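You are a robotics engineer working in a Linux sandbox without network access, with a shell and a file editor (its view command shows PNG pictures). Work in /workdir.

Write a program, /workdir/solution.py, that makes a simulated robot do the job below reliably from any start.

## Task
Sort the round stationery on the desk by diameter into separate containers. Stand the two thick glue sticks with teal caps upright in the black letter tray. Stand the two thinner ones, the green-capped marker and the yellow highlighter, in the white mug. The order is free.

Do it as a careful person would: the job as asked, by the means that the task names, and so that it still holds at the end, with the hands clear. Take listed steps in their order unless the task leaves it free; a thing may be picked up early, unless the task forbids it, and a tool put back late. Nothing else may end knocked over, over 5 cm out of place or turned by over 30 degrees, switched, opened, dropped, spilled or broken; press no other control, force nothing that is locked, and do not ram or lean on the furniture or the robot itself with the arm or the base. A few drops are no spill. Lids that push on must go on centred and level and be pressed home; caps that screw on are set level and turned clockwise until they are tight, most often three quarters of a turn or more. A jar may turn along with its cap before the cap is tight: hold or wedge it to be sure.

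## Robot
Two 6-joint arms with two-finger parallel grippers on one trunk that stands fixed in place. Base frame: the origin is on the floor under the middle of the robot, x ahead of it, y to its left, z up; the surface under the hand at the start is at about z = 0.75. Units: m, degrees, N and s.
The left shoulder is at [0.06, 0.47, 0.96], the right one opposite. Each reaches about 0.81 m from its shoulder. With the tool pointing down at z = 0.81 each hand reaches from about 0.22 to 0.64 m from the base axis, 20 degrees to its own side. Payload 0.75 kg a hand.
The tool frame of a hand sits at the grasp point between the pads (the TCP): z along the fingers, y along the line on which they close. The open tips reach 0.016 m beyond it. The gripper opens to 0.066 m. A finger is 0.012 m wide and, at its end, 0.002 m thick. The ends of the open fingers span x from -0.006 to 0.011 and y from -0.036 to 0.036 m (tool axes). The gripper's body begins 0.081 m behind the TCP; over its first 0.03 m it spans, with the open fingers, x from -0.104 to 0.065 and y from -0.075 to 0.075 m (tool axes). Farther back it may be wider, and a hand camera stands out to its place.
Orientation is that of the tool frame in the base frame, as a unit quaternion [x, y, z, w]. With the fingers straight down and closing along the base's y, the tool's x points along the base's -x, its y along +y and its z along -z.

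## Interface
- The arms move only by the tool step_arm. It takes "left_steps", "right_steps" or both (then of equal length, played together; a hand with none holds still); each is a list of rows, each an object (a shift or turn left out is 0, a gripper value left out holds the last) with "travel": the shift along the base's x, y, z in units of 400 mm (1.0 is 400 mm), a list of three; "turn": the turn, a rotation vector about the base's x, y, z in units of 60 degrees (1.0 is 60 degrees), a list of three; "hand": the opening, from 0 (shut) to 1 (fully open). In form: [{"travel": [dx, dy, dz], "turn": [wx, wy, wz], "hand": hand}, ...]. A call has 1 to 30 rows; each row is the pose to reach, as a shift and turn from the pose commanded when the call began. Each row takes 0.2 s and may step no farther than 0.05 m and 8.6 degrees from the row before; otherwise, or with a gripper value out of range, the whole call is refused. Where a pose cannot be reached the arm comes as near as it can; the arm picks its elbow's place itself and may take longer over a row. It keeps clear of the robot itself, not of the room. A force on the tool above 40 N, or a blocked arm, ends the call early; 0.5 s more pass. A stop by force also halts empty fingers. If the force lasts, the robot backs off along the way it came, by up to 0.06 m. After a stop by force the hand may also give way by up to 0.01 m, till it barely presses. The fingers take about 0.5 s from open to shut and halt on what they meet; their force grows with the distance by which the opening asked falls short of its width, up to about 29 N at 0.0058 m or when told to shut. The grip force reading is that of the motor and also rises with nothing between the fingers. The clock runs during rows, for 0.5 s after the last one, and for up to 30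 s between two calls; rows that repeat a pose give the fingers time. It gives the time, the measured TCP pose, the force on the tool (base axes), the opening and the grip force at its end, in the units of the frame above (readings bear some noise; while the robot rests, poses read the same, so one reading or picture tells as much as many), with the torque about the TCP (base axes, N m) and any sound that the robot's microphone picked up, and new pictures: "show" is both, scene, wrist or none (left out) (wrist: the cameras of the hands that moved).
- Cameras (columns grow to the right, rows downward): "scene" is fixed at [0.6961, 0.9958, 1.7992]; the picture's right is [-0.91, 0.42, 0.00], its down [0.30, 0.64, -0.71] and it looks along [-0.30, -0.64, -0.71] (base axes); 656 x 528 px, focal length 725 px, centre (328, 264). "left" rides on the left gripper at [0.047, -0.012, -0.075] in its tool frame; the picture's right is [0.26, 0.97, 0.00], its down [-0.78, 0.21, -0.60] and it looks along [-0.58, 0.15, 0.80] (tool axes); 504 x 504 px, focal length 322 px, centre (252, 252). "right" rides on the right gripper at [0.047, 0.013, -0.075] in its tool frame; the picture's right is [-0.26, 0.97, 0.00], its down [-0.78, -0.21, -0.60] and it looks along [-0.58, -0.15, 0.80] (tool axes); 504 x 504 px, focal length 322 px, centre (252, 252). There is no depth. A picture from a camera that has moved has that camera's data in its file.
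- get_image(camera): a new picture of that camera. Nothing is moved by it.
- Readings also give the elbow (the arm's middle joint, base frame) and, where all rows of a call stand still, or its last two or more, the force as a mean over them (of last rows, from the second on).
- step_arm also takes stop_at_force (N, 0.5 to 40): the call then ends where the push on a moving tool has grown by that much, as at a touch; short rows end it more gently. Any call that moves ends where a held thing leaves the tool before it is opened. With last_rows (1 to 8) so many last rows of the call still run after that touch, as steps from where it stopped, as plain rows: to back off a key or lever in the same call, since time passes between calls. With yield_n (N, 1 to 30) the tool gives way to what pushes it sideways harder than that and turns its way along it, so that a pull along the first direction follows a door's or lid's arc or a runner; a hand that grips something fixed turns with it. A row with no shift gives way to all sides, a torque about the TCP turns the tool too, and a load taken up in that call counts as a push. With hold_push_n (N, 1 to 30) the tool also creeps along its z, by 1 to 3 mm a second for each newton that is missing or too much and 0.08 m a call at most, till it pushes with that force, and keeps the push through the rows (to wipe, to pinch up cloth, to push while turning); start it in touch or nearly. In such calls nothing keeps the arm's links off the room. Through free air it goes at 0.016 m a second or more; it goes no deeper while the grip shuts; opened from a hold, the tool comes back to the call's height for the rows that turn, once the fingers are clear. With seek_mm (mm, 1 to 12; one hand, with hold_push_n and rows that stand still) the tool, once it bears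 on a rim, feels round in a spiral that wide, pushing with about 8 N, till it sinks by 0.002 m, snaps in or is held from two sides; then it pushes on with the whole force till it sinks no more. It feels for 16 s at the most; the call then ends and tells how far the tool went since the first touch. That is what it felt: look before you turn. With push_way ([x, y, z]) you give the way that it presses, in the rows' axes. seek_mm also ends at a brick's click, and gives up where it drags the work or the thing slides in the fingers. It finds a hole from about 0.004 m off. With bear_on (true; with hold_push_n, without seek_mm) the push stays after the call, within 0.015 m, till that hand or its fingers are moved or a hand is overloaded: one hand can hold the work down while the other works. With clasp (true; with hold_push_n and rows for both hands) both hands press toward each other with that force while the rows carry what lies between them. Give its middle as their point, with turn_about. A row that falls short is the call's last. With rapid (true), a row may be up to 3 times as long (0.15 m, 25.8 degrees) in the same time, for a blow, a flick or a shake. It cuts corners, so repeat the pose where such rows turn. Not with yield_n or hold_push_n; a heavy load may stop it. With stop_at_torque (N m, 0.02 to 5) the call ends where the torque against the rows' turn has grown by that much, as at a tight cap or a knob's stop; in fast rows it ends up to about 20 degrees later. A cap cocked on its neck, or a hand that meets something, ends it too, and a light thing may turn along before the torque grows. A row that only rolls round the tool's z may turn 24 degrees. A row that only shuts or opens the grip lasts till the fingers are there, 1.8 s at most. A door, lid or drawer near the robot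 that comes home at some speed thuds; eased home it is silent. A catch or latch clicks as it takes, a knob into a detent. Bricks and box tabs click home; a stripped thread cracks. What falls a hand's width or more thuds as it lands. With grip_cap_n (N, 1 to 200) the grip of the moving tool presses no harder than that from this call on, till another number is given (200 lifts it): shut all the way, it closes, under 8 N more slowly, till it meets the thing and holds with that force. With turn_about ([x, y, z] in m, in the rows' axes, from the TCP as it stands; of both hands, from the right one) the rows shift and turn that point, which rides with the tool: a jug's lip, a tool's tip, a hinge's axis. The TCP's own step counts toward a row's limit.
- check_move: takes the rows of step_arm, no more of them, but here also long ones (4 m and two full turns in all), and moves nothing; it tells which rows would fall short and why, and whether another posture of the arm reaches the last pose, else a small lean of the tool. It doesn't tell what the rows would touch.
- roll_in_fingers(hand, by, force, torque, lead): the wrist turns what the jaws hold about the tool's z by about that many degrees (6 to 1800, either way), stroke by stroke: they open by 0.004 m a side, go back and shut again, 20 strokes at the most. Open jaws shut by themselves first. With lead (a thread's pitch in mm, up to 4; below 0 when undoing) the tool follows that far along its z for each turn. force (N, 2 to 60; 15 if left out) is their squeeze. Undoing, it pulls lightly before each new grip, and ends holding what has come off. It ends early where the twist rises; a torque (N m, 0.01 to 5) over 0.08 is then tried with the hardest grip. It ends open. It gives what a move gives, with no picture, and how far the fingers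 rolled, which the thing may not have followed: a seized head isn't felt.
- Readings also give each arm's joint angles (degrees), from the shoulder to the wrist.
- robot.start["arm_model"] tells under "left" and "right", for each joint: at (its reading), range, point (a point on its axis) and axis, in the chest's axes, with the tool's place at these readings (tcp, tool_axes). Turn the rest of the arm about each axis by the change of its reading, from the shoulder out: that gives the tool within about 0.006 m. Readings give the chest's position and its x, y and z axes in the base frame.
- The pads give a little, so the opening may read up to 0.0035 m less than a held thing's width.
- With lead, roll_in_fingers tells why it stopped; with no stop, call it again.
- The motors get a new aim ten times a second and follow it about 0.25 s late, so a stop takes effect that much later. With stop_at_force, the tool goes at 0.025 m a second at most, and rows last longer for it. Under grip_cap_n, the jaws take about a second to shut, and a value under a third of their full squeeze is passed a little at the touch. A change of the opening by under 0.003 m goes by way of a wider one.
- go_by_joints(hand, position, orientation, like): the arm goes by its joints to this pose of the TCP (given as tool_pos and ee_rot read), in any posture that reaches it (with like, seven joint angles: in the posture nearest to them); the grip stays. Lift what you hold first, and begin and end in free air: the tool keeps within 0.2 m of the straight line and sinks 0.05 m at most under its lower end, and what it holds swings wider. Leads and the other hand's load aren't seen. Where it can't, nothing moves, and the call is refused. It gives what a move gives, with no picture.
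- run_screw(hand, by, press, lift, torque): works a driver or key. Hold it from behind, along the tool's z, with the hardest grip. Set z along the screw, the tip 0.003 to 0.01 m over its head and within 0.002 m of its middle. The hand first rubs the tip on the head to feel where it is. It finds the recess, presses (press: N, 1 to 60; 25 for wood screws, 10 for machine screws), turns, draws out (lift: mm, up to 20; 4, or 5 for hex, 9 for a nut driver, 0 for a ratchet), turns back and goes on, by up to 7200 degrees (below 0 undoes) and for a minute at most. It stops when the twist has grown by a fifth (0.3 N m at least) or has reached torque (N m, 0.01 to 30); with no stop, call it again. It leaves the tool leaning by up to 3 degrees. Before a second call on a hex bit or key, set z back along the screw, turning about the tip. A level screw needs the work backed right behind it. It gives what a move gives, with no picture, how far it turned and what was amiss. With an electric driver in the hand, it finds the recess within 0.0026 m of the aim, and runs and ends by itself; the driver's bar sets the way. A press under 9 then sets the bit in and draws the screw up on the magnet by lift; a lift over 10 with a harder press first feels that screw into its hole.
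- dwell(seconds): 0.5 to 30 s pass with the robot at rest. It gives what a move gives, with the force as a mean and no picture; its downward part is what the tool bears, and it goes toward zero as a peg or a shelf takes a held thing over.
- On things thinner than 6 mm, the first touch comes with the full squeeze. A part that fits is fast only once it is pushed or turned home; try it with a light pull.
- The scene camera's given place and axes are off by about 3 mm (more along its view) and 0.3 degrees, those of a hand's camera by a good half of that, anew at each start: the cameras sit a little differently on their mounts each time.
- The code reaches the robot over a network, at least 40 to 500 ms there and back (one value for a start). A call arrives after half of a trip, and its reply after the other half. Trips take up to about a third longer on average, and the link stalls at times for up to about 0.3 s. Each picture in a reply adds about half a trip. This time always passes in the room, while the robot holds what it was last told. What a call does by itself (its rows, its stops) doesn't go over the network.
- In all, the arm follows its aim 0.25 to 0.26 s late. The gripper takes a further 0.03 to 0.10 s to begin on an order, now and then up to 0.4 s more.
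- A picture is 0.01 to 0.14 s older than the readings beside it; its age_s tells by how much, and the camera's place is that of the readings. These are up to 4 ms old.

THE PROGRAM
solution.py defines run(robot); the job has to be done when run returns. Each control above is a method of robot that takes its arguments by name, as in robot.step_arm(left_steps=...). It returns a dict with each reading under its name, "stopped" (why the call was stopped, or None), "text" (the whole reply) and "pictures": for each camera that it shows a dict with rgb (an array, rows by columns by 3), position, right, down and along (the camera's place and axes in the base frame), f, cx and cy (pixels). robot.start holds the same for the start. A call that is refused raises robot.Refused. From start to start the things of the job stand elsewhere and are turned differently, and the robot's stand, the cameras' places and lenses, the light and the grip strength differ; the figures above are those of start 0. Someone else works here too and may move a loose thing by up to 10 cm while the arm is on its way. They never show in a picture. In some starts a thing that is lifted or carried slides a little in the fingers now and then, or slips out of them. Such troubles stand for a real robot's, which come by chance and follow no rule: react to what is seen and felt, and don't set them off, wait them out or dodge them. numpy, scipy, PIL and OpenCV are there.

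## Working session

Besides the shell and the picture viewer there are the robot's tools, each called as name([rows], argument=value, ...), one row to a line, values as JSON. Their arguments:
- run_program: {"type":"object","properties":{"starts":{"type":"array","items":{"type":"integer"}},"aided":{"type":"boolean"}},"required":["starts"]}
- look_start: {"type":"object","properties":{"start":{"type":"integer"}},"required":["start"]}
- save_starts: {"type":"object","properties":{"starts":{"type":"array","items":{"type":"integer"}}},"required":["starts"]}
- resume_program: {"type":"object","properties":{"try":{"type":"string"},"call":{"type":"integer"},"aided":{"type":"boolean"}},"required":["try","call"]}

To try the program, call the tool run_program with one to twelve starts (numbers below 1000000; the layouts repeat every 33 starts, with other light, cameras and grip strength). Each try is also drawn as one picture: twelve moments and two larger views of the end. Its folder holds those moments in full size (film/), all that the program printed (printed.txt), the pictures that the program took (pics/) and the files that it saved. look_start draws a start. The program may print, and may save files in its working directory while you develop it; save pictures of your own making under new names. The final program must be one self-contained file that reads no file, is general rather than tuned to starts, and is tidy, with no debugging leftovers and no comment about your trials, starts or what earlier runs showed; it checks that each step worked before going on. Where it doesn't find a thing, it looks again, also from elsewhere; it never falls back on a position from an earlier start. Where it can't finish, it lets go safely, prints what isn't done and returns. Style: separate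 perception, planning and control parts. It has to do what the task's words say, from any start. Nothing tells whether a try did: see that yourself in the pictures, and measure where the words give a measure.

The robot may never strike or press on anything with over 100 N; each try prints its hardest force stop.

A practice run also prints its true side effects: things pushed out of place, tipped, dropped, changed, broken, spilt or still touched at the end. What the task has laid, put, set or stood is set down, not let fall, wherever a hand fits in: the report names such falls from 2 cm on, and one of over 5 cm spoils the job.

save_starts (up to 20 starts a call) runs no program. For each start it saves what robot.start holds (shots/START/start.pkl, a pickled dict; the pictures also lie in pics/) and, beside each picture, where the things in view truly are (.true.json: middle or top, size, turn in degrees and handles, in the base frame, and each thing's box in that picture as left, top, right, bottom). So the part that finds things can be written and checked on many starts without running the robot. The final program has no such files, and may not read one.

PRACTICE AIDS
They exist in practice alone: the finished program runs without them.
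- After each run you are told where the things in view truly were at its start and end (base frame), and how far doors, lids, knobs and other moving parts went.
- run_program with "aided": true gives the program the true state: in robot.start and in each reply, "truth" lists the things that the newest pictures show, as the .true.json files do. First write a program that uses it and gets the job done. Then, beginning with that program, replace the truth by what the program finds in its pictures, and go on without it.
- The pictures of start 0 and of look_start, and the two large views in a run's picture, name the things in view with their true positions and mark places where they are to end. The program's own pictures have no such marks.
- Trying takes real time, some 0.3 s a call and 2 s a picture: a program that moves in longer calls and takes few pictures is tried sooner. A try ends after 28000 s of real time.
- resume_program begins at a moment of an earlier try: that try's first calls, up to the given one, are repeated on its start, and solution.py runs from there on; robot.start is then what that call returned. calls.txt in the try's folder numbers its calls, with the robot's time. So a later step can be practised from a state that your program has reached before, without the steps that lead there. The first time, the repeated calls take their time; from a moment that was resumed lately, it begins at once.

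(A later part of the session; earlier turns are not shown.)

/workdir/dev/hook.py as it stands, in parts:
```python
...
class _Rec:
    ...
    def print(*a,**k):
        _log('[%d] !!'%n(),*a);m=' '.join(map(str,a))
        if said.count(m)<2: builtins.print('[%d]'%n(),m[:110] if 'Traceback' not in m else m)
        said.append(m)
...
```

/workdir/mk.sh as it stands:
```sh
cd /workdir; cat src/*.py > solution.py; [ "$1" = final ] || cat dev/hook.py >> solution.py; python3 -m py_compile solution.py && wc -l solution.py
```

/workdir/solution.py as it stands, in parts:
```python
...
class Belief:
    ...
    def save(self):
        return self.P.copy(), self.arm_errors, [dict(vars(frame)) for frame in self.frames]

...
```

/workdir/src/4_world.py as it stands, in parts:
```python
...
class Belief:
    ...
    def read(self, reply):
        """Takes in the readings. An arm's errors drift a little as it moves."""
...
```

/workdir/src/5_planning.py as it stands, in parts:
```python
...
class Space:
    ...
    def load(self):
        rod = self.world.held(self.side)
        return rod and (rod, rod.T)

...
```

View /workdir/runs/026_start113/film.png

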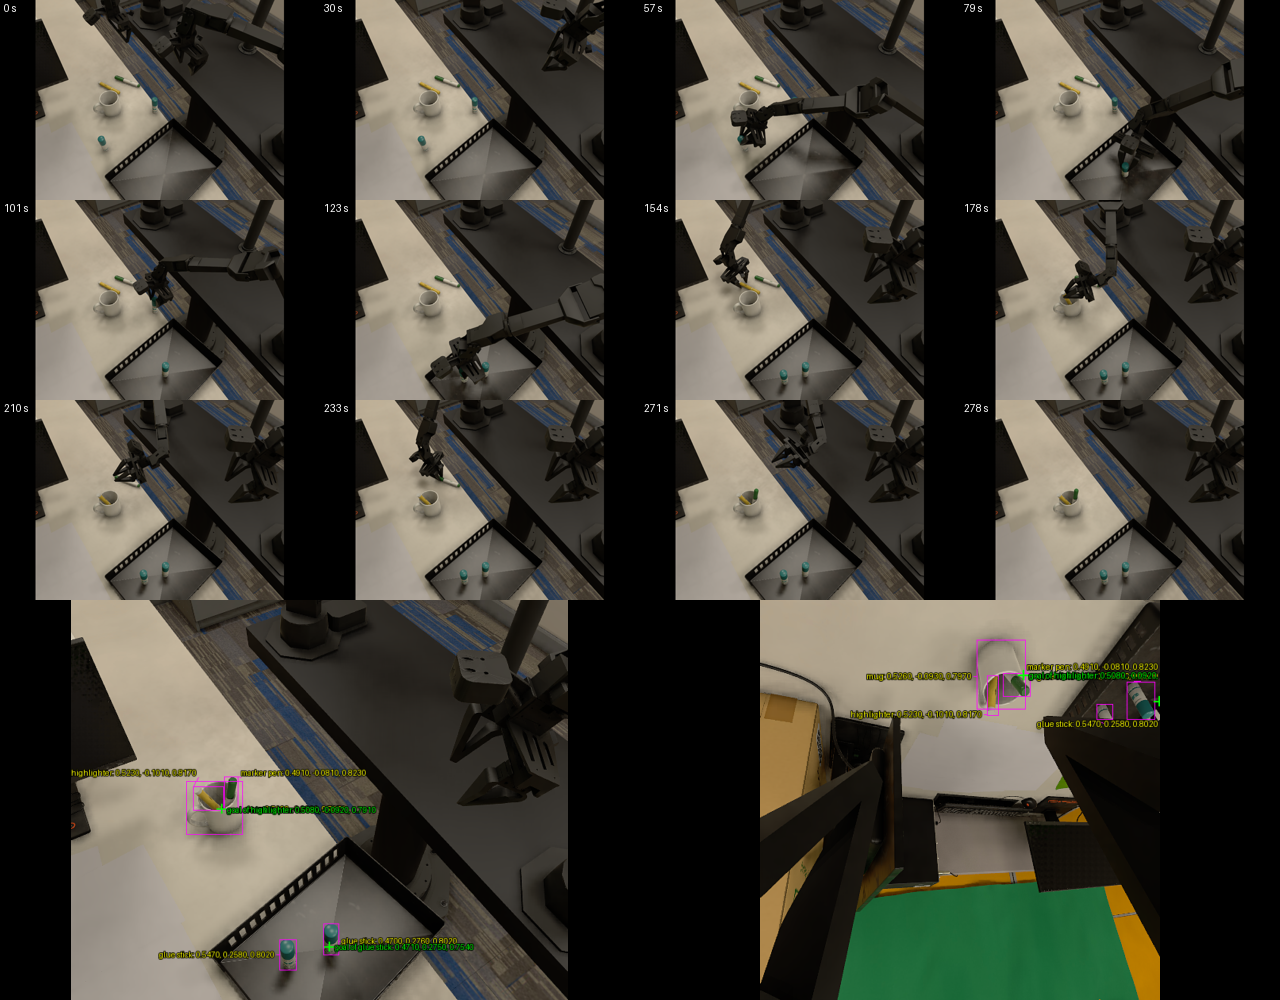

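View /workdir/runs/026_start114/film.png

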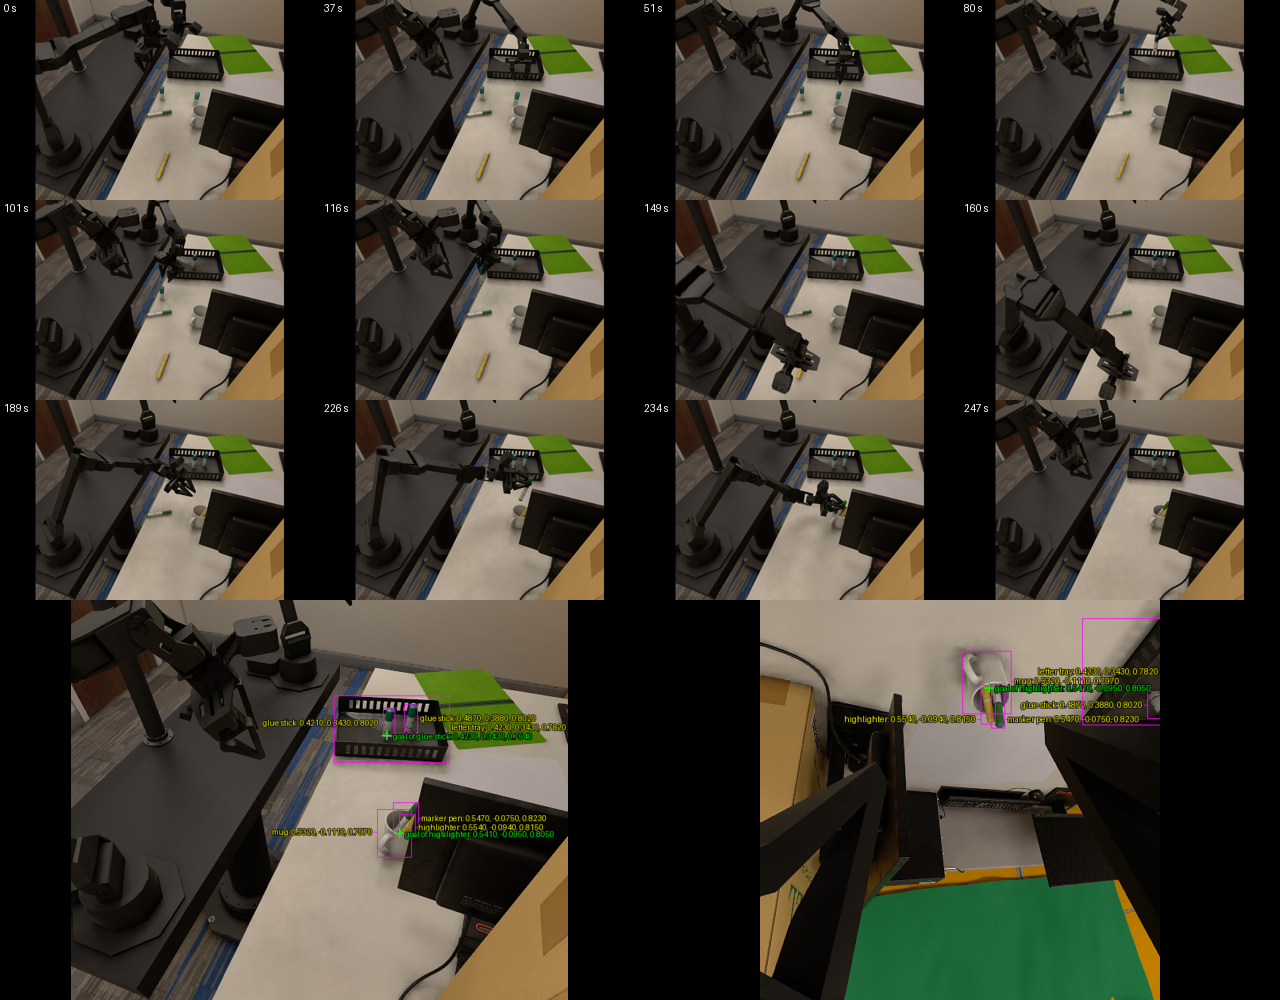

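View /workdir/runs/026_start112/film.png

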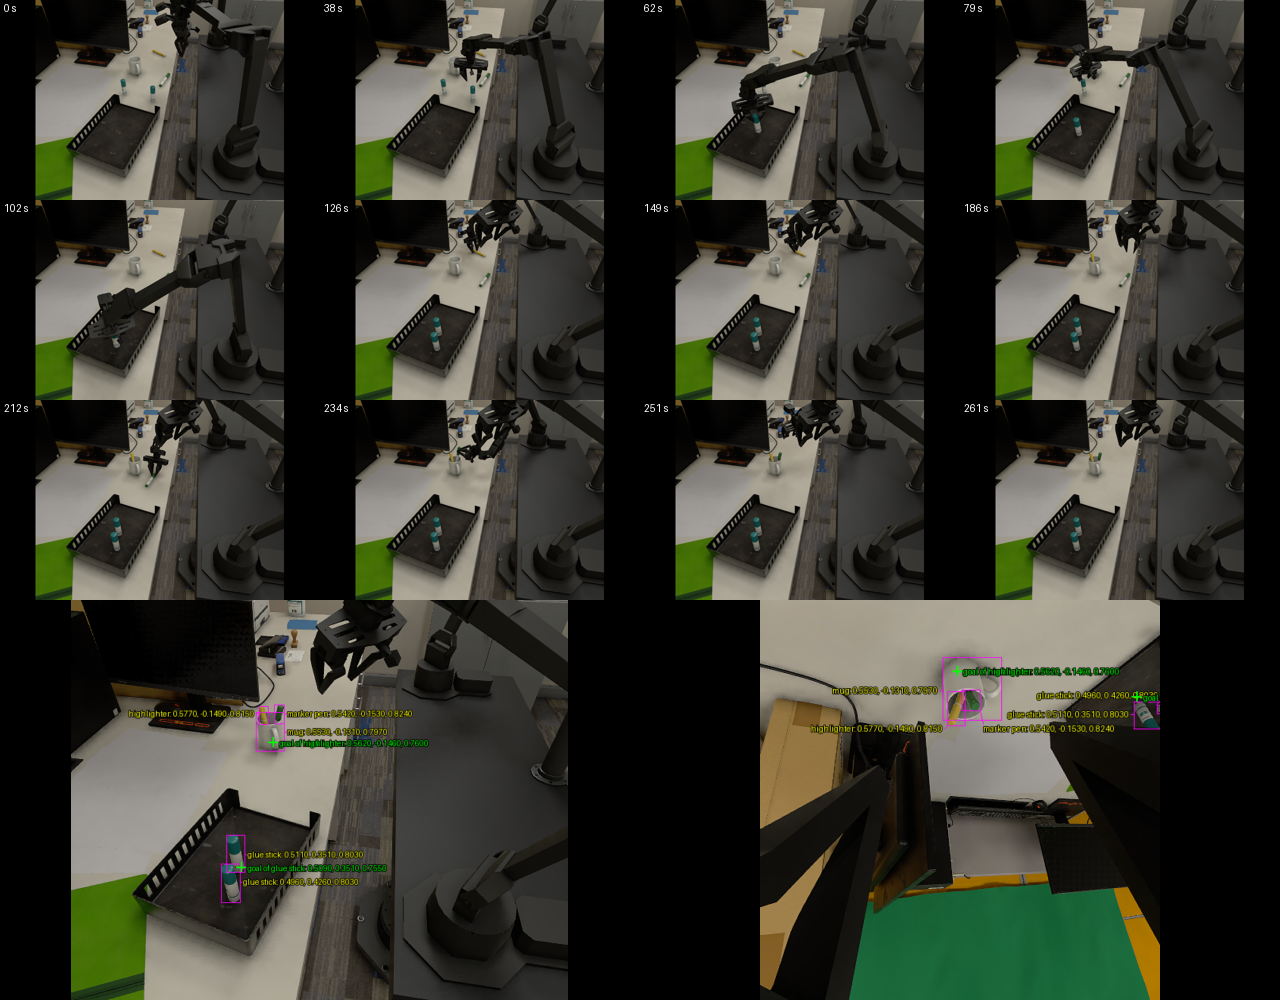

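run_program(starts=[124,125,126,127,128,129,130,131,132,133,134,135])

```text
start 124: the program ran to its end; ended at 340 s after 138 calls; force stops 0; side effects: none; picture: runs/027_start124/film.png
truly, at the start (base frame, m): glue stick middle [0.44, -0.026, 0.798], turned 22.0 degrees; tray top [0.451, 0.358, 0.754], turned 175.0 degrees; glue stick middle [0.529, 0.083, 0.798], turned -169.0 degrees; marker pen middle [0.396, -0.157, 0.759], turned -163.0 degrees; mug middle [0.551, -0.091, 0.797], turned -143.0 degrees; highlighter middle [0.536, -0.338, 0.758], turned 148.0 degrees; letter tray middle [0.451, 0.358, 0.782], turned 175.0 degrees
truly, at the end (base frame, m): glue stick middle [0.413, 0.291, 0.802], turned 96.0 degrees; tray top [0.451, 0.358, 0.754], turned 175.0 degrees; glue stick middle [0.453, 0.36, 0.802], turned -110.0 degrees; marker pen middle [0.571, -0.06, 0.824], turned 12.0 degrees; mug middle [0.551, -0.091, 0.797], turned -143.0 degrees; highlighter middle [0.579, -0.078, 0.816], turned 28.0 degrees; letter tray middle [0.451, 0.358, 0.782], turned 175.0 degrees
truly, parts that move: right monitor screen turns from 0 (shut) to 12 (open) degrees: 1.6 at the start, 1.6 to 1.6 on the way, 1.6 at the end; right monitor brighter key slides from 0 (shut) to 2 (open) mm: -0 at the start, -0 to -0 on the way, -0 at the end; right monitor dimmer key slides from 0 (shut) to 2 (open) mm: -0 at the start, -0 to -0 on the way, -0 at the end; right monitor tilt joint turns from -5 (shut) to 22 (open) degrees: 0 at the start, 0 to 0 on the way, 0 at the end; right monitor height slide slides from 0 (shut) to 100 (open) mm: 46.7 at the start, 46.7 to 46.7 on the way, 46.7 at the end; right mouse left button slides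 from 0 (shut) to 1 (open) mm: -0 at the start, -0 to -0 on the way, -0 at the end; right mouse right button slides from 0 (shut) to 1 (open) mm: -0 at the start, -0 to -0 on the way, -0 at the end; right monitor power key slides from 0 (shut) to 2 (open) mm: -0 at the start, -0 to -0 on the way, -0 at the end
the mug is not where it was
Done: the glue sticks stand in the letter tray and the pens in the mug.

start 125: the program ran to its end; ended at 352 s after 141 calls; force stops 0; side effects: none; picture: runs/027_start125/film.png
truly, at the start (base frame, m): glue stick middle [0.306, 0.109, 0.798], turned -125.0 degrees; tray top [0.416, 0.364, 0.754], turned -180.0 degrees; glue stick middle [0.367, 0.057, 0.798], turned -40.0 degrees; marker pen middle [0.327, -0.136, 0.759], turned -29.0 degrees; mug middle [0.506, -0.055, 0.797], turned 144.0 degrees; highlighter middle [0.377, -0.404, 0.758], turned -63.0 degrees; letter tray middle [0.416, 0.364, 0.782], turned -180.0 degrees; right monitor power key middle [0.549, -0.217, 0.866], slid to -0.0 (shut 0.0, open 0.002); right monitor brighter key middle [0.575, -0.218, 0.867], slid to -0.0 (shut 0.0, open 0.002); right monitor dimmer key middle [0.597, -0.219, 0.868], slid to -0.0 (shut 0.0, open 0.002)
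truly, at the end (base frame, m): glue stick middle [0.417, 0.363, 0.802], turned -62.0 degrees; tray top [0.416, 0.364, 0.754], turned -180.0 degrees; glue stick middle [0.448, 0.294, 0.802], turned 65.0 degrees; marker pen middle [0.501, -0.075, 0.823], turned 172.0 degrees; mug middle [0.506, -0.055, 0.797], turned 144.0 degrees; highlighter middle [0.534, -0.058, 0.816], turned -7.0 degrees; right monitor power key middle [0.549, -0.217, 0.866], slid to -0.0 (shut 0.0, open 0.002); right monitor brighter key middle [0.575, -0.218, 0.867], slid to -0.0 (shut 0.0, open 0.002); letter tray middle [0.416, 0.364, 0.782], turned -180.0 degrees; right monitor dimmer key middle [0.597, -0.219, 0.868], slid to -0.0 (shut 0.0, open 0.002)
truly, parts that move: right monitor power key slides from 0 (shut) to 2 (open) mm: -0 at the start, -0 to -0 on the way, -0 at the end; right monitor brighter key slides from 0 (shut) to 2 (open) mm: -0 at the start, -0 to -0 on the way, -0 at the end; right monitor dimmer key slides from 0 (shut) to 2 (open) mm: -0 at the start, -0 to -0 on the way, -0 at the end; right monitor tilt joint turns from -5 (shut) to 22 (open) degrees: 0 at the start, 0 to 0 on the way, 0 at the end; right monitor height slide slides from 0 (shut) to 100 (open) mm: 46.7 at the start, 46.7 to 46.7 on the way, 46.7 at the end; stapler arm turns from 0 (shut) to 9 (open) degrees: -0 at the start, -0 to -0 on the way, -0 at the end; right monitor screen turns from 0 (shut) to 12 (open) degrees: 1.6 at the start, 1.6 to 1.6 on the way, 1.6 at the end
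the right arm was stopped in row 13 (right hand): the held thing left the tool; the commanded pose is now the measured one
the highlighter slipped out of the hand
the right arm was stopped in row 9 (right hand): the held thing left the tool; the commanded pose is now the measured one
the marker slipped out of the hand
Done: the glue sticks stand in the letter tray and the pens in the mug.

start 126: the program ran to its end; ended at 345 s after 139 calls; force stops 0; side effects: none; picture: runs/027_start126/film.png
truly, at the start (base frame, m): glue stick middle [0.299, 0.119, 0.798], turned 75.0 degrees; tray top [0.473, 0.305, 0.754], turned -174.0 degrees; glue stick middle [0.39, -0.04, 0.798], turned -152.0 degrees; marker pen middle [0.322, -0.033, 0.759], turned 63.0 degrees; mug middle [0.529, -0.173, 0.797], turned 115.0 degrees; highlighter middle [0.484, -0.382, 0.758], turned 158.0 degrees; right monitor power key middle [0.599, -0.267, 0.866], slid to -0.0 (shut 0.0, open 0.002); right monitor brighter key middle [0.625, -0.268, 0.867], slid to -0.0 (shut 0.0, open 0.002); right monitor dimmer key middle [0.647, -0.269, 0.868], slid to -0.0 (shut 0.0, open 0.002); letter tray middle [0.473, 0.305, 0.782], turned -174.0 degrees
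truly, at the end (base frame, m): glue stick middle [0.496, 0.376, 0.802], turned 136.0 degrees; tray top [0.473, 0.305, 0.754], turned -174.0 degrees; glue stick middle [0.472, 0.304, 0.802], turned -167.0 degrees; marker pen middle [0.519, -0.174, 0.825], turned 166.0 degrees; mug middle [0.529, -0.173, 0.797], turned 115.0 degrees; highlighter middle [0.549, -0.187, 0.815], turned 37.0 degrees
truly, parts that move: right monitor power key slides from 0 (shut) to 2 (open) mm: -0 at the start, -0 to -0 on the way, -0 at the end; right monitor brighter key slides from 0 (shut) to 2 (open) mm: -0 at the start, -0 to -0 on the way, -0 at the end; right monitor dimmer key slides from 0 (shut) to 2 (open) mm: -0 at the start, -0 to -0 on the way, -0 at the end; folder cover turns from 0 (shut) to 180 (open) degrees: 180 at the start, 180 to 180 on the way, 180 at the end; right monitor tilt joint turns from -5 (shut) to 22 (open) degrees: 0 at the start, 0 to 0 on the way, 0 at the end; right monitor screen turns from 0 (shut) to 12 (open) degrees: 1.6 at the start, 1.6 to 1.6 on the way, 1.6 at the end; right monitor height slide slides from 0 (shut) to 100 (open) mm: 46.7 at the start, 46.7 to 46.7 on the way, 46.7 at the end; right mouse left button slides from 0 (shut) to 1 (open) mm: -0 at the start, -0 to -0 on the way, -0 at the end
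the highlighter is not where it was
Done: the glue sticks stand in the letter tray and the pens in the mug.

start 127: the program ran to its end; ended at 246 s after 112 calls; force stops 0; side effects: none; picture: runs/027_start127/film.png
truly, at the start (base frame, m): glue stick middle [0.381, -0.033, 0.798], turned 68.0 degrees; tray top [0.442, 0.285, 0.754], turned 174.0 degrees; glue stick middle [0.425, -0.064, 0.798], turned 163.0 degrees; marker pen middle [0.356, -0.273, 0.759], turned -137.0 degrees; mug middle [0.519, -0.082, 0.797], turned -14.0 degrees; highlighter middle [0.458, -0.451, 0.758], turned 143.0 degrees; letter tray middle [0.442, 0.285, 0.782], turned 174.0 degrees
truly, at the end (base frame, m): glue stick middle [0.439, 0.285, 0.802], turned 162.0 degrees; tray top [0.442, 0.285, 0.754], turned 174.0 degrees; glue stick middle [0.465, 0.215, 0.802], turned -165.0 degrees; marker pen middle [0.518, -0.064, 0.824], turned 81.0 degrees; mug middle [0.519, -0.082, 0.797], turned -14.0 degrees; highlighter middle [0.496, -0.07, 0.813], turned 74.0 degrees
truly, parts that move: right monitor power key slides from 0 (shut) to 2 (open) mm: -0 at the start, -0 to -0 on the way, -0 at the end; right monitor brighter key slides from 0 (shut) to 2 (open) mm: -0 at the start, -0 to -0 on the way, -0 at the end; right monitor dimmer key slides from 0 (shut) to 2 (open) mm: -0 at the start, -0 to -0 on the way, -0 at the end; right monitor tilt joint turns from -5 (shut) to 22 (open) degrees: 0 at the start, 0 to 0 on the way, 0 at the end; right monitor screen turns from 0 (shut) to 12 (open) degrees: 1.6 at the start, 1.6 to 1.6 on the way, 1.6 at the end; right monitor height slide slides from 0 (shut) to 100 (open) mm: 46.7 at the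 start, 46.7 to 46.7 on the way, 46.7 at the end
Done: the glue sticks stand in the letter tray and the pens in the mug.

start 128: the program ran to its end; ended at 267 s after 120 calls; force stops 0; side effects: none; picture: runs/027_start128/film.png
truly, at the start (base frame, m): glue stick middle [0.473, 0.148, 0.798], turned -143.0 degrees; tray top [0.438, 0.433, 0.754], turned 25.0 degrees; glue stick middle [0.403, 0.093, 0.798], turned 120.0 degrees; marker pen middle [0.336, -0.011, 0.759], turned -21.0 degrees; mug middle [0.392, -0.127, 0.797], turned -95.0 degrees; highlighter middle [0.513, -0.169, 0.758], turned 3.0 degrees; right monitor power key middle [0.599, -0.167, 0.866], slid to -0.0 (shut 0.0, open 0.002); right monitor brighter key middle [0.625, -0.168, 0.867], slid to -0.0 (shut 0.0, open 0.002); right monitor dimmer key middle [0.647, -0.169, 0.868], slid to -0.0 (shut 0.0, open 0.002); letter tray middle [0.438, 0.433, 0.782], turned 25.0 degrees
truly, at the end (base frame, m): glue stick middle [0.437, 0.434, 0.802], turned -112.0 degrees; tray top [0.438, 0.433, 0.754], turned 25.0 degrees; glue stick middle [0.444, 0.354, 0.802], turned 149.0 degrees; marker pen middle [0.405, -0.126, 0.824], turned 116.0 degrees; mug middle [0.392, -0.127, 0.797], turned -95.0 degrees; highlighter middle [0.399, -0.097, 0.815], turned -128.0 degrees; right monitor power key middle [0.599, -0.167, 0.866], slid to -0.0 (shut 0.0, open 0.002)
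truly, parts that move: right monitor power key slides from 0 (shut) to 2 (open) mm: -0 at the start, -0 to -0 on the way, -0 at the end; right monitor brighter key slides from 0 (shut) to 2 (open) mm: -0 at the start, -0 to -0 on the way, -0 at the end; right monitor dimmer key slides from 0 (shut) to 2 (open) mm: -0 at the start, -0 to -0 on the way, -0 at the end; right monitor screen turns from 0 (shut) to 12 (open) degrees: 1.6 at the start, 1.6 to 1.6 on the way, 1.6 at the end; right monitor tilt joint turns from -5 (shut) to 22 (open) degrees: 0 at the start, 0 to 0 on the way, 0 at the end; right monitor height slide slides from 0 (shut) to 100 (open) mm: 46.7 at the start, 46.7 to 46.7 on the way, 46.7 at the end; right mouse right button slides from 0 (shut) to 1 (open) mm: -0 at the start, -0 to -0 on the way, -0 at the end; right mouse left button slides from 0 (shut) to 1 (open) mm: -0 at the start, -0 to -0 on the way, -0 at the end
Done: the glue sticks stand in the letter tray and the pens in the mug.

start 129: the program ran to its end; ended at 286 s after 113 calls; force stops 0; side effects: none; picture: runs/027_start129/film.png
truly, at the start (base frame, m): glue stick middle [0.345, 0.207, 0.798], turned 44.0 degrees; tray top [0.439, 0.483, 0.754], turned 9.0 degrees; glue stick middle [0.431, 0.159, 0.798], turned 119.0 degrees; marker pen middle [0.442, -0.159, 0.759], turned 107.0 degrees; mug middle [0.493, 0.051, 0.797], turned 83.0 degrees; highlighter middle [0.515, -0.338, 0.758], turned 162.0 degrees; right monitor power key middle [0.649, -0.167, 0.866], slid to -0.0 (shut 0.0, open 0.002); right monitor brighter key middle [0.675, -0.168, 0.867], slid to -0.0 (shut 0.0, open 0.002); right monitor dimmer key middle [0.697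, -0.169, 0.868], slid to -0.0 (shut 0.0, open 0.002); letter tray middle [0.439, 0.483, 0.782], turned 9.0 degrees
truly, at the end (base frame, m): glue stick middle [0.443, 0.483, 0.802], turned 104.0 degrees; tray top [0.439, 0.483, 0.754], turned 9.0 degrees; glue stick middle [0.422, 0.413, 0.802], turned -120.0 degrees; marker pen middle [0.48, 0.018, 0.822], turned -105.0 degrees; mug middle [0.493, 0.051, 0.797], turned 83.0 degrees; highlighter middle [0.504, 0.047, 0.817], turned 83.0 degrees
truly, parts that move: right monitor power key slides from 0 (shut) to 2 (open) mm: -0 at the start, -0 to -0 on the way, -0 at the end; right monitor brighter key slides from 0 (shut) to 2 (open) mm: -0 at the start, -0 to -0 on the way, -0 at the end; right monitor dimmer key slides from 0 (shut) to 2 (open) mm: -0 at the start, -0 to -0 on the way, -0 at the end; folder cover turns from 0 (shut) to 180 (open) degrees: 180 at the start, 180 to 180 on the way, 180 at the end; right monitor tilt joint turns from -5 (shut) to 22 (open) degrees: 0 at the start, 0 to 0 on the way, 0 at the end; right monitor screen turns from 0 (shut) to 12 (open) degrees: 1.6 at the start, 1.6 to 1.6 on the way, 1.6 at the end; right monitor height slide slides from 0 (shut) to 100 (open) mm: 46.7 at the start, 46.7 to 46.7 on the way, 46.7 at the end
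Done: the glue sticks stand in the letter tray and the pens in the mug.

start 130: the program ran to its end; ended at 264 s after 123 calls; force stops 0; side effects: none; picture: runs/027_start130/film.png
truly, at the start (base frame, m): glue stick middle [0.36, -0.074, 0.798], turned 74.0 degrees; tray top [0.382, 0.337, 0.754], turned 12.0 degrees; glue stick middle [0.476, 0.008, 0.798], turned -177.0 degrees; marker pen middle [0.279, -0.164, 0.759], turned -61.0 degrees; mug middle [0.472, -0.215, 0.797], turned 163.0 degrees; highlighter middle [0.334, -0.312, 0.758], turned -85.0 degrees; letter tray middle [0.382, 0.337, 0.782], turned 12.0 degrees
truly, at the end (base frame, m): glue stick middle [0.382, 0.34, 0.802], turned -166.0 degrees; tray top [0.382, 0.337, 0.754], turned 12.0 degrees; glue stick middle [0.369, 0.264, 0.802], turned -88.0 degrees; marker pen middle [0.491, -0.239, 0.822], turned -128.0 degrees; mug middle [0.472, -0.215, 0.797], turned 163.0 degrees; highlighter middle [0.476, -0.212, 0.816], turned 112.0 degrees; letter tray middle [0.382, 0.337, 0.782], turned 12.0 degrees
truly, parts that move: right monitor power key slides from 0 (shut) to 2 (open) mm: -0 at the start, -0 to -0 on the way, -0 at the end; right monitor brighter key slides from 0 (shut) to 2 (open) mm: -0 at the start, -0 to -0 on the way, -0 at the end; right monitor dimmer key slides from 0 (shut) to 2 (open) mm: -0 at the start, -0 to -0 on the way, -0 at the end; right monitor screen turns from 0 (shut) to 12 (open) degrees: 1.6 at the start, 1.6 to 1.6 on the way, 1.6 at the end; right monitor tilt joint turns from -5 (shut) to 22 (open) degrees: 0 at the start, 0 to 0 on the way, 0 at the end; right monitor height slide slides from 0 (shut) to 100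 (open) mm: 46.7 at the start, 46.7 to 46.7 on the way, 46.7 at the end; right mouse right button slides from 0 (shut) to 1 (open) mm: -0 at the start, -0 to -0 on the way, -0 at the end; right mouse left button slides from 0 (shut) to 1 (open) mm: -0 at the start, -0 to -0 on the way, -0 at the end
the highlighter is not where it was
Done: the glue sticks stand in the letter tray and the pens in the mug.

start 131: the program ran to its end; ended at 257 s after 128 calls; force stops 0; side effects: none; picture: runs/027_start131/film.png
truly, at the start (base frame, m): glue stick middle [0.38, -0.026, 0.798], turned 128.0 degrees; tray top [0.403, 0.373, 0.755], turned 172.0 degrees; glue stick middle [0.303, -0.001, 0.798], turned 175.0 degrees; marker pen middle [0.3, -0.159, 0.759], turned -178.0 degrees; mug middle [0.471, -0.133, 0.797], turned 31.0 degrees; highlighter middle [0.297, -0.339, 0.758], turned 17.0 degrees; right monitor power key middle [0.549, -0.217, 0.866], slid to -0.0 (shut 0.0, open 0.002); right monitor brighter key middle [0.575, -0.218, 0.867], slid to -0.0 (shut 0.0, open 0.002); right monitor dimmer key middle [0.597, -0.219, 0.868], slid to -0.0 (shut 0.0, open 0.002); letter tray middle [0.403, 0.373, 0.783], turned 172.0 degrees
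truly, at the end (base frame, m): glue stick middle [0.424, 0.296, 0.803], turned -112.0 degrees; tray top [0.403, 0.373, 0.755], turned 172.0 degrees; glue stick middle [0.403, 0.372, 0.803], turned -114.0 degrees; marker pen middle [0.434, -0.147, 0.824], turned 162.0 degrees; mug middle [0.471, -0.133, 0.797], turned 31.0 degrees; highlighter middle [0.465, -0.151, 0.815], turned -61.0 degrees; right monitor power key middle [0.549, -0.217, 0.866], slid to -0.0 (shut 0.0, open 0.002); right monitor brighter key middle [0.575, -0.218, 0.867], slid to -0.0 (shut 0.0, open 0.002); letter tray middle [0.403, 0.373, 0.783], turned 172.0 degrees; right monitor dimmer key middle [0.597, -0.219, 0.868], slid to -0.0 (shut 0.0, open 0.002)
truly, parts that move: right monitor power key slides from 0 (shut) to 2 (open) mm: -0 at the start, -0 to -0 on the way, -0 at the end; right monitor brighter key slides from 0 (shut) to 2 (open) mm: -0 at the start, -0 to -0 on the way, -0 at the end; right monitor dimmer key slides from 0 (shut) to 2 (open) mm: -0 at the start, -0 to -0 on the way, -0 at the end; right monitor screen turns from 0 (shut) to 12 (open) degrees: 1.6 at the start, 1.6 to 1.6 on the way, 1.6 at the end; right monitor tilt joint turns from -5 (shut) to 22 (open) degrees: 0 at the start, 0 to 0 on the way, 0 at the end; right mouse right button slides from 0 (shut) to 1 (open) mm: -0 at the start, -0 to -0 on the way, -0 at the end
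the marker is not where it was
Done: the glue sticks stand in the letter tray and the pens in the mug.

start 132: the program ran to its end; ended at 232 s after 112 calls; force stops 0; side effects: none; picture: runs/027_start132/film.png
truly, at the start (base frame, m): glue stick middle [0.403, 0.006, 0.798], turned 179.0 degrees; tray top [0.374, 0.379, 0.754], turned -174.0 degrees; glue stick middle [0.366, 0.093, 0.798], turned 148.0 degrees; marker pen middle [0.257, 0.022, 0.759], turned 66.0 degrees; mug middle [0.401, -0.105, 0.797], turned -139.0 degrees; highlighter middle [0.453, -0.271, 0.758], turned -112.0 degrees; right monitor power key middle [0.549, -0.217, 0.866], slid to -0.0 (shut 0.0, open 0.002); right monitor brighter key middle [0.575, -0.218, 0.867], slid to -0.0 (shut 0.0, open 0.002); right monitor dimmer key middle [0.597, -0.219, 0.868], slid to -0.0 (shut 0.0, open 0.002); letter tray middle [0.374, 0.379, 0.782], turned -174.0 degrees
truly, at the end (base frame, m): glue stick middle [0.372, 0.381, 0.802], turned -54.0 degrees; tray top [0.374, 0.379, 0.754], turned -174.0 degrees; glue stick middle [0.414, 0.312, 0.802], turned -137.0 degrees; marker pen middle [0.394, -0.093, 0.824], turned 148.0 degrees; mug middle [0.402, -0.105, 0.797], turned -139.0 degrees; highlighter middle [0.429, -0.092, 0.815], turned -32.0 degrees; right monitor power key middle [0.549, -0.217, 0.866], slid to -0.0 (shut 0.0, open 0.002); right monitor brighter key middle [0.575, -0.218, 0.867], slid to -0.0 (shut 0.0, open 0.002); letter tray middle [0.374, 0.379, 0.782], turned -174.0 degrees; right monitor dimmer key middle [0.597, -0.219, 0.868], slid to -0.0 (shut 0.0, open 0.002)
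truly, parts that move: right monitor power key slides from 0 (shut) to 2 (open) mm: -0 at the start, -0 to -0 on the way, -0 at the end; right monitor brighter key slides from 0 (shut) to 2 (open) mm: -0 at the start, -0 to -0 on the way, -0 at the end; right monitor dimmer key slides from 0 (shut) to 2 (open) mm: -0 at the start, -0 to -0 on the way, -0 at the end; right monitor screen turns from 0 (shut) to 12 (open) degrees: 1.6 at the start, 1.6 to 1.6 on the way, 1.6 at the end; right monitor tilt joint turns from -5 (shut) to 22 (open) degrees: 0 at the start, 0 to 0 on the way, 0 at the end; right mouse left button slides from 0 (shut) to 1 (open) mm: -0 at the start, -0 to -0 on the way, -0 at the end; right mouse right button slides from 0 (shut) to 1 (open) mm: -0 at the start, -0 to -0 on the way, -0 at the end
Done: the glue sticks stand in the letter tray and the pens in the mug.

start 133: the program ran to its end; ended at 259 s after 123 calls; force stops 0; side effects: none; picture: runs/027_start133/film.png
truly, at the start (base frame, m): glue stick middle [0.44, -0.004, 0.798], turned 167.0 degrees; tray top [0.417, 0.328, 0.754], turned -90.0 degrees; glue stick middle [0.42, 0.078, 0.798], turned -20.0 degrees; marker pen middle [0.325, -0.175, 0.759], turned 83.0 degrees; mug middle [0.493, -0.11, 0.797], turned 132.0 degrees; highlighter middle [0.508, -0.303, 0.758], turned 84.0 degrees; letter tray middle [0.417, 0.328, 0.782], turned -90.0 degrees
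truly, at the end (base frame, m): glue stick middle [0.417, 0.328, 0.802], turned 157.0 degrees; tray top [0.417, 0.328, 0.754], turned -90.0 degrees; glue stick middle [0.489, 0.358, 0.802], turned -65.0 degrees; marker pen middle [0.491, -0.131, 0.82], turned -106.0 degrees; mug middle [0.493, -0.11, 0.797], turned 132.0 degrees; highlighter middle [0.517, -0.119, 0.815], turned -141.0 degrees; letter tray middle [0.417, 0.328, 0.782], turned -90.0 degrees
truly, parts that move: right monitor power key slides from 0 (shut) to 2 (open) mm: -0 at the start, -0 to -0 on the way, -0 at the end; right monitor brighter key slides from 0 (shut) to 2 (open) mm: -0 at the start, -0 to -0 on the way, -0 at the end; right monitor dimmer key slides from 0 (shut) to 2 (open) mm: -0 at the start, -0 to -0 on the way, -0 at the end; right monitor tilt joint turns from -5 (shut) to 22 (open) degrees: 0 at the start, 0 to 0 on the way, 0 at the end; right monitor height slide slides from 0 (shut) to 100 (open) mm: 46.7 at the start, 46.7 to 46.7 on the way, 46.7 at the end; right monitor screen turns from 0 (shut) to 12 (open) degrees: 1.6 at the start, 1.6 to 1.6 on the way, 1.6 at the end; right mouse left button slides from 0 (shut) to 1 (open) mm: -0 at the start, -0 to -0 on the way, -0 at the end; right mouse right button slides from 0 (shut) to 1 (open) mm: -0 at the start, -0 to -0 on the way, -0 at the end
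the right arm was stopped in row 9 (right hand): the held thing left the tool; the commanded pose is now the measured one
the marker slipped out of the hand
Done: the glue sticks stand in the letter tray and the pens in the mug.

start 134: the program ran to its end; ended at 227 s after 115 calls; force stops 0; side effects: none; picture: runs/027_start134/film.png
truly, at the start (base frame, m): glue stick middle [0.3, 0.028, 0.798], turned -166.0 degrees; tray top [0.344, 0.312, 0.754], turned -9.0 degrees; glue stick middle [0.41, 0.002, 0.798], turned -115.0 degrees; marker pen middle [0.251, -0.028, 0.759], turned 99.0 degrees; mug middle [0.302, -0.177, 0.797], turned -100.0 degrees; highlighter middle [0.249, -0.342, 0.758], turned -106.0 degrees; letter tray middle [0.344, 0.312, 0.782], turned -9.0 degrees
truly, at the end (base frame, m): glue stick middle [0.344, 0.312, 0.802], turned -135.0 degrees; tray top [0.344, 0.312, 0.754], turned -9.0 degrees; glue stick middle [0.305, 0.249, 0.802], turned -32.0 degrees; marker pen middle [0.302, -0.168, 0.819], turned -67.0 degrees; mug middle [0.302, -0.177, 0.797], turned -100.0 degrees; highlighter middle [0.32, -0.161, 0.816], turned 18.0 degrees; letter tray middle [0.344, 0.312, 0.782], turned -9.0 degrees
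truly, parts that move: right monitor power key slides from 0 (shut) to 2 (open) mm: -0 at the start, -0 to -0 on the way, -0 at the end; right monitor brighter key slides from 0 (shut) to 2 (open) mm: -0 at the start, -0 to -0 on the way, -0 at the end; right monitor dimmer key slides from 0 (shut) to 2 (open) mm: -0 at the start, -0 to -0 on the way, -0 at the end; right monitor screen turns from 0 (shut) to 12 (open) degrees: 1.6 at the start, 1.6 to 1.6 on the way, 1.6 at the end
Done: the glue sticks stand in the letter tray and the pens in the mug.

start 135: the program ran to its end; ended at 312 s after 119 calls; force stops 0; side effects: none; picture: runs/027_start135/film.png
truly, at the start (base frame, m): glue stick middle [0.38, 0.075, 0.798], turned 164.0 degrees; tray top [0.409, 0.42, 0.754], turned 95.0 degrees; glue stick middle [0.451, -0.015, 0.798], turned 43.0 degrees; marker pen middle [0.336, -0.073, 0.759], turned 144.0 degrees; mug middle [0.503, -0.163, 0.797], turned -148.0 degrees; highlighter middle [0.478, -0.375, 0.758], turned 86.0 degrees; right monitor power key middle [0.599, -0.217, 0.866], slid to -0.0 (shut 0.0, open 0.002); right monitor brighter key middle [0.625, -0.218, 0.867], slid to -0.0 (shut 0.0, open 0.002); right monitor dimmer key middle [0.647, -0.219, 0.868], slid to -0.0 (shut 0.0, open 0.002); right monitor cord middle [0.647, -0.44, 0.796]
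truly, at the end (base frame, m): glue stick middle [0.484, 0.397, 0.802], turned -95.0 degrees; tray top [0.409, 0.42, 0.754], turned 95.0 degrees; glue stick middle [0.409, 0.418, 0.802], turned 137.0 degrees; marker pen middle [0.534, -0.145, 0.822], turned 3.0 degrees; mug middle [0.503, -0.163, 0.797], turned -147.0 degrees; highlighter middle [0.534, -0.163, 0.817], turned 5.0 degrees; right monitor power key middle [0.599, -0.217, 0.866], slid to -0.0 (shut 0.0, open 0.002); letter tray middle [0.409, 0.42, 0.782], turned 95.0 degrees
truly, parts that move: right monitor power key slides from 0 (shut) to 2 (open) mm: -0 at the start, -0 to -0 on the way, -0 at the end; right monitor brighter key slides from 0 (shut) to 2 (open) mm: -0 at the start, -0 to -0 on the way, -0 at the end; right monitor dimmer key slides from 0 (shut) to 2 (open) mm: -0 at the start, -0 to -0 on the way, -0 at the end; right monitor screen turns from 0 (shut) to 12 (open) degrees: 1.6 at the start, 1.6 to 1.6 on the way, 1.6 at the end; folder cover turns from 0 (shut) to 180 (open) degrees: 180 at the start, 180 to 180 on the way, 180 at the end; right monitor tilt joint turns from -5 (shut) to 22 (open) degrees: 0 at the start, 0 to 0 on the way, 0 at the end; right monitor height slide slides from 0 (shut) to 100 (open) mm: 46.7 at the start, 46.7 to 46.7 on the way, 46.7 at the end; right mouse left button slides from 0 (shut) to 1 (open) mm: -0 at the start, -0 to -0 on the way, -0 at the end
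the highlighter is not where it was
Done: the glue sticks stand in the letter tray and the pens in the mug.
```

```bash
cd /workdir && python3 - <<'E'
import json,glob,numpy as np
for d in sorted(glob.glob('runs/02[67]_start*')):
    prev=None;c=[];tr=[]
    for f in sorted(glob.glob(d+'/pics/*_left.json')):
        k=f.split('/')[-1][:3]
        p=[np.array(json.load(open(f.replace('left',s)))['position'])*1000 for s in('left','right')]
        if prev is not None:
            dl=[np.linalg.norm(a-b) for a,b in zip(p,prev)]
            s=int(np.argmin([q[2] for q in p]))
            if max(dl)<8 and p[s][2]<1000: c.append('LR'[s]+k)
            s=int(np.argmax(dl));tr.append('%s%s(%d,%d,%d)'%(k,'LR'[s],*p[s]))
        prev=p
    print(d[9:],len(c),c,open(d+'/printed.txt').read().count('slipped'))
    if d[-3:] in('124','126'): print('   ',' '.join(tr[17:]))
E
```

```text
start112 6 ['L024', 'L048', 'R072', 'R078', 'R084', 'R115'] 1
start113 4 ['L025', 'L048', 'R075', 'R107'] 0
start114 5 ['L025', 'L037', 'L062', 'R090', 'R114'] 1
start115 4 ['L024', 'L051', 'R080', 'R109'] 0
start116 4 ['L025', 'L047', 'R073', 'R099'] 0
start117 4 ['L024', 'L049', 'R073', 'R098'] 0
start118 4 ['L025', 'L052', 'R078', 'R106'] 0
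start119 4 ['L024', 'L050', 'R075', 'R102'] 0
start120 4 ['L024', 'L049', 'R080', 'R103'] 0
start121 3 ['L024', 'L048', 'R097'] 0
start122 4 ['L026', 'L056', 'R081', 'R103'] 0
start123 4 ['L027', 'L051', 'R076', 'R100'] 0
start124 4 ['L024', 'L052', 'R079', 'R105'] 0
    060L(360,221,906) 063L(358,220,881) 066L(335,197,944) 072R(401,-236,952) 075R(430,-249,861) 077R(442,-256,821) 079R(444,-256,821) 081R(445,-259,954) 086R(515,-95,1067) 090R(516,-94,968) 093R(517,-91,945) 096R(471,-92,1032) 099R(275,-169,989) 101R(287,-167,883) 103R(291,-162,838) 105R(293,-162,838) 107R(294,-163,991) 110R(526,-116,1079) 112R(523,-116,958) 114R(528,-116,1075) 121R(531,-152,1062) 122R(532,-152,1062) 125L(344,112,1099) 128L(330,477,1100) 132L(244,331,1230) 135R(498,-79,964) 137R(507,-75,945) 140R(436,-92,1056) 143R(239,-326,1232) 146L(263,360,1134)
start125 6 ['L029', 'L056', 'R085', 'R097', 'R120', 'R132'] 2
start126 4 ['L025', 'L054', 'R103', 'R132'] 0
    062L(500,435,920) 065L(501,436,899) 068L(506,455,967) 074L(230,336,1226) 078R(468,-397,892) 080R(457,-387,982) 083R(353,-344,1135) 086R(369,-623,1006) 091R(189,-170,1001) 094R(196,-245,931) 097R(265,-275,836) 100R(290,-282,799) 103R(289,-286,800) 105R(288,-283,934) 108R(525,-219,1083) 112R(523,-218,987) 115R(523,-218,962) 119R(478,-211,1008) 123R(311,-33,1000) 126R(313,-31,891) 129R(311,-28,847) 132R(315,-33,846) 134R(319,-34,999) 137R(439,-159,959) 140R(448,-163,839) 142R(451,-160,818) 145R(312,-120,946) 148R(233,-333,1232)
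start127 3 ['L024', 'R079', 'R104'] 0
start128 4 ['L024', 'L049', 'R075', 'R112'] 0
start129 4 ['L029', 'L058', 'R083', 'R107'] 0
start130 4 ['L027', 'L053', 'R086', 'R112'] 0
start131 4 ['L027', 'L054', 'R082', 'R119'] 0
start132 4 ['L026', 'L051', 'R081', 'L105'] 0
start133 5 ['L024', 'L051', 'R078', 'R101', 'R113'] 1
start134 3 ['L049', 'R076', 'L100'] 0
start135 4 ['L024', 'L048', 'R085', 'R111'] 0
```

View /workdir/runs/027_start124/film.png

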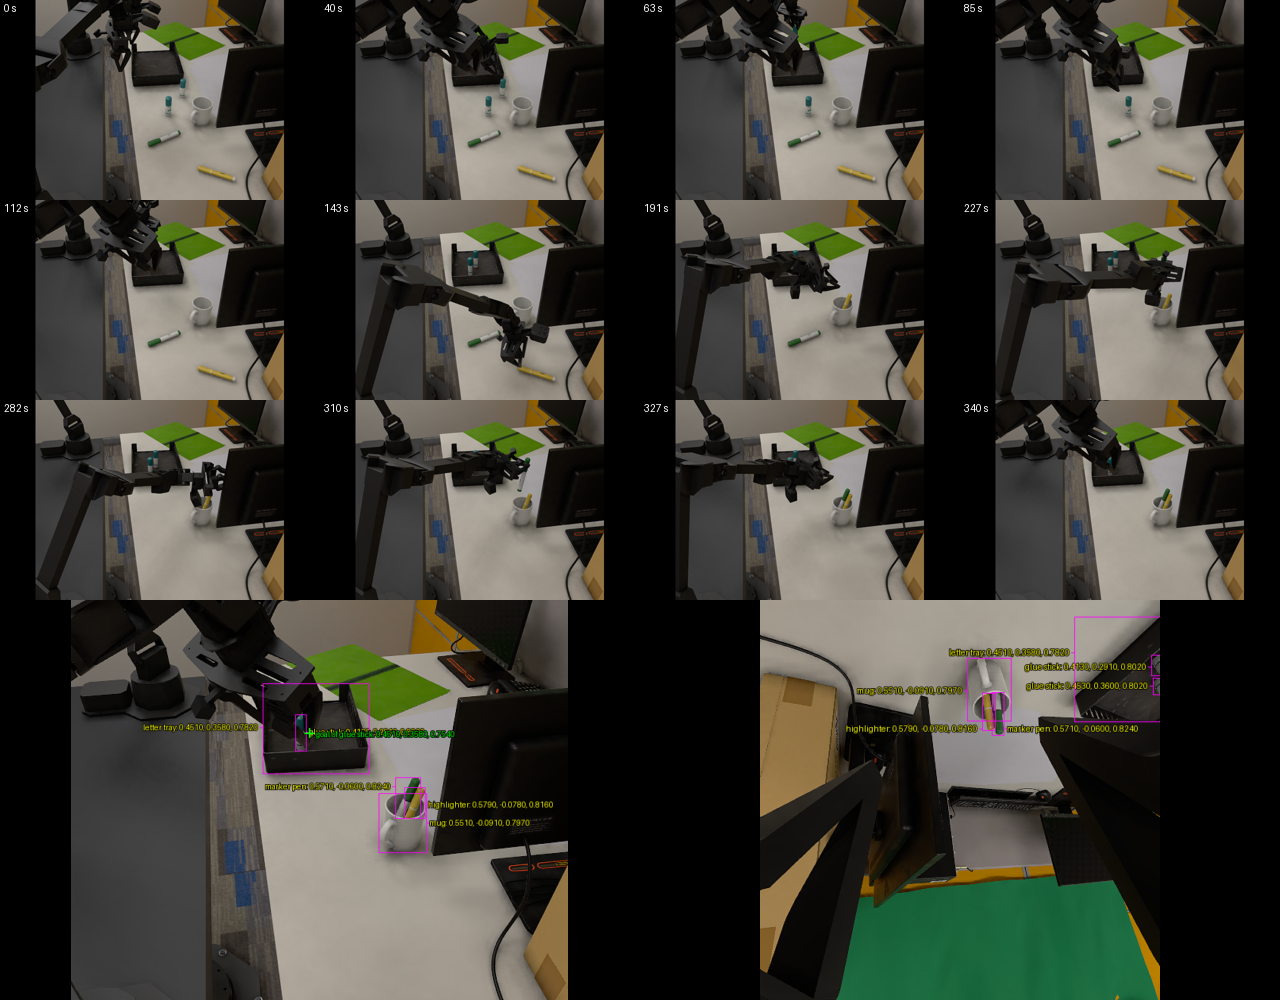

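View /workdir/runs/027_start126/film.png

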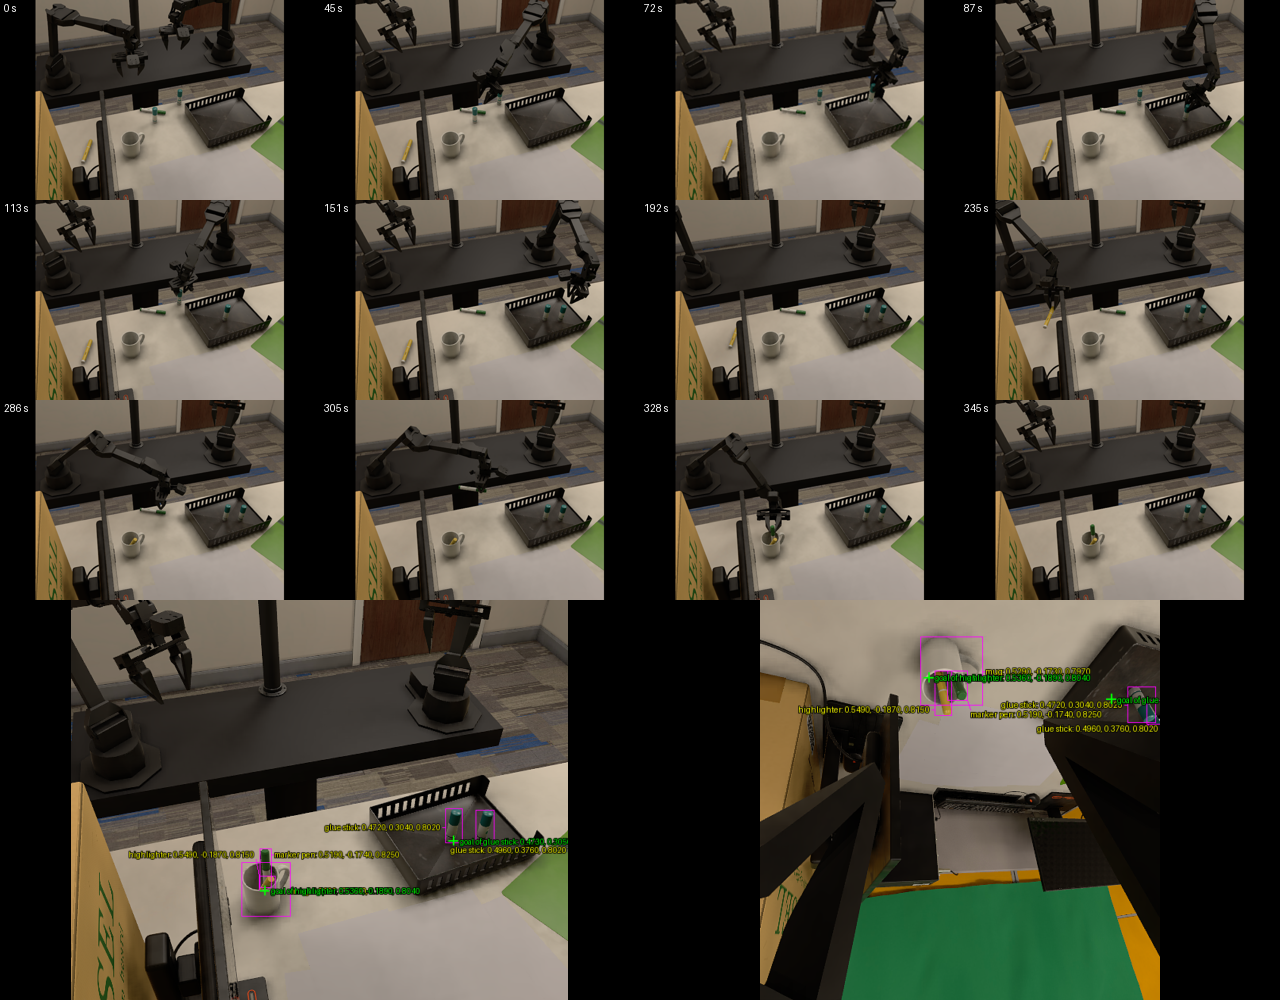

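```bash
cd /workdir && python3 - <<'E'
from PIL import Image
d='runs/027_start124/pics/'
W=Image.new('RGB',(1512,756))
for i,k in enumerate(['110','112','114','121']):
    W.paste(Image.open(d+k+'_right.png').resize((378,378)),(378*i,0))
    W.paste(Image.open(d+k+'_scene.png').crop((330,150,560,380)).resize((378,378)),(378*i,378))
W.save('/tmp/m124.png')
E
cp solution.py old/solution_final_026.py; cp -r src old/src_v6; bash mk.sh
```

```text
1938 solution.py
```

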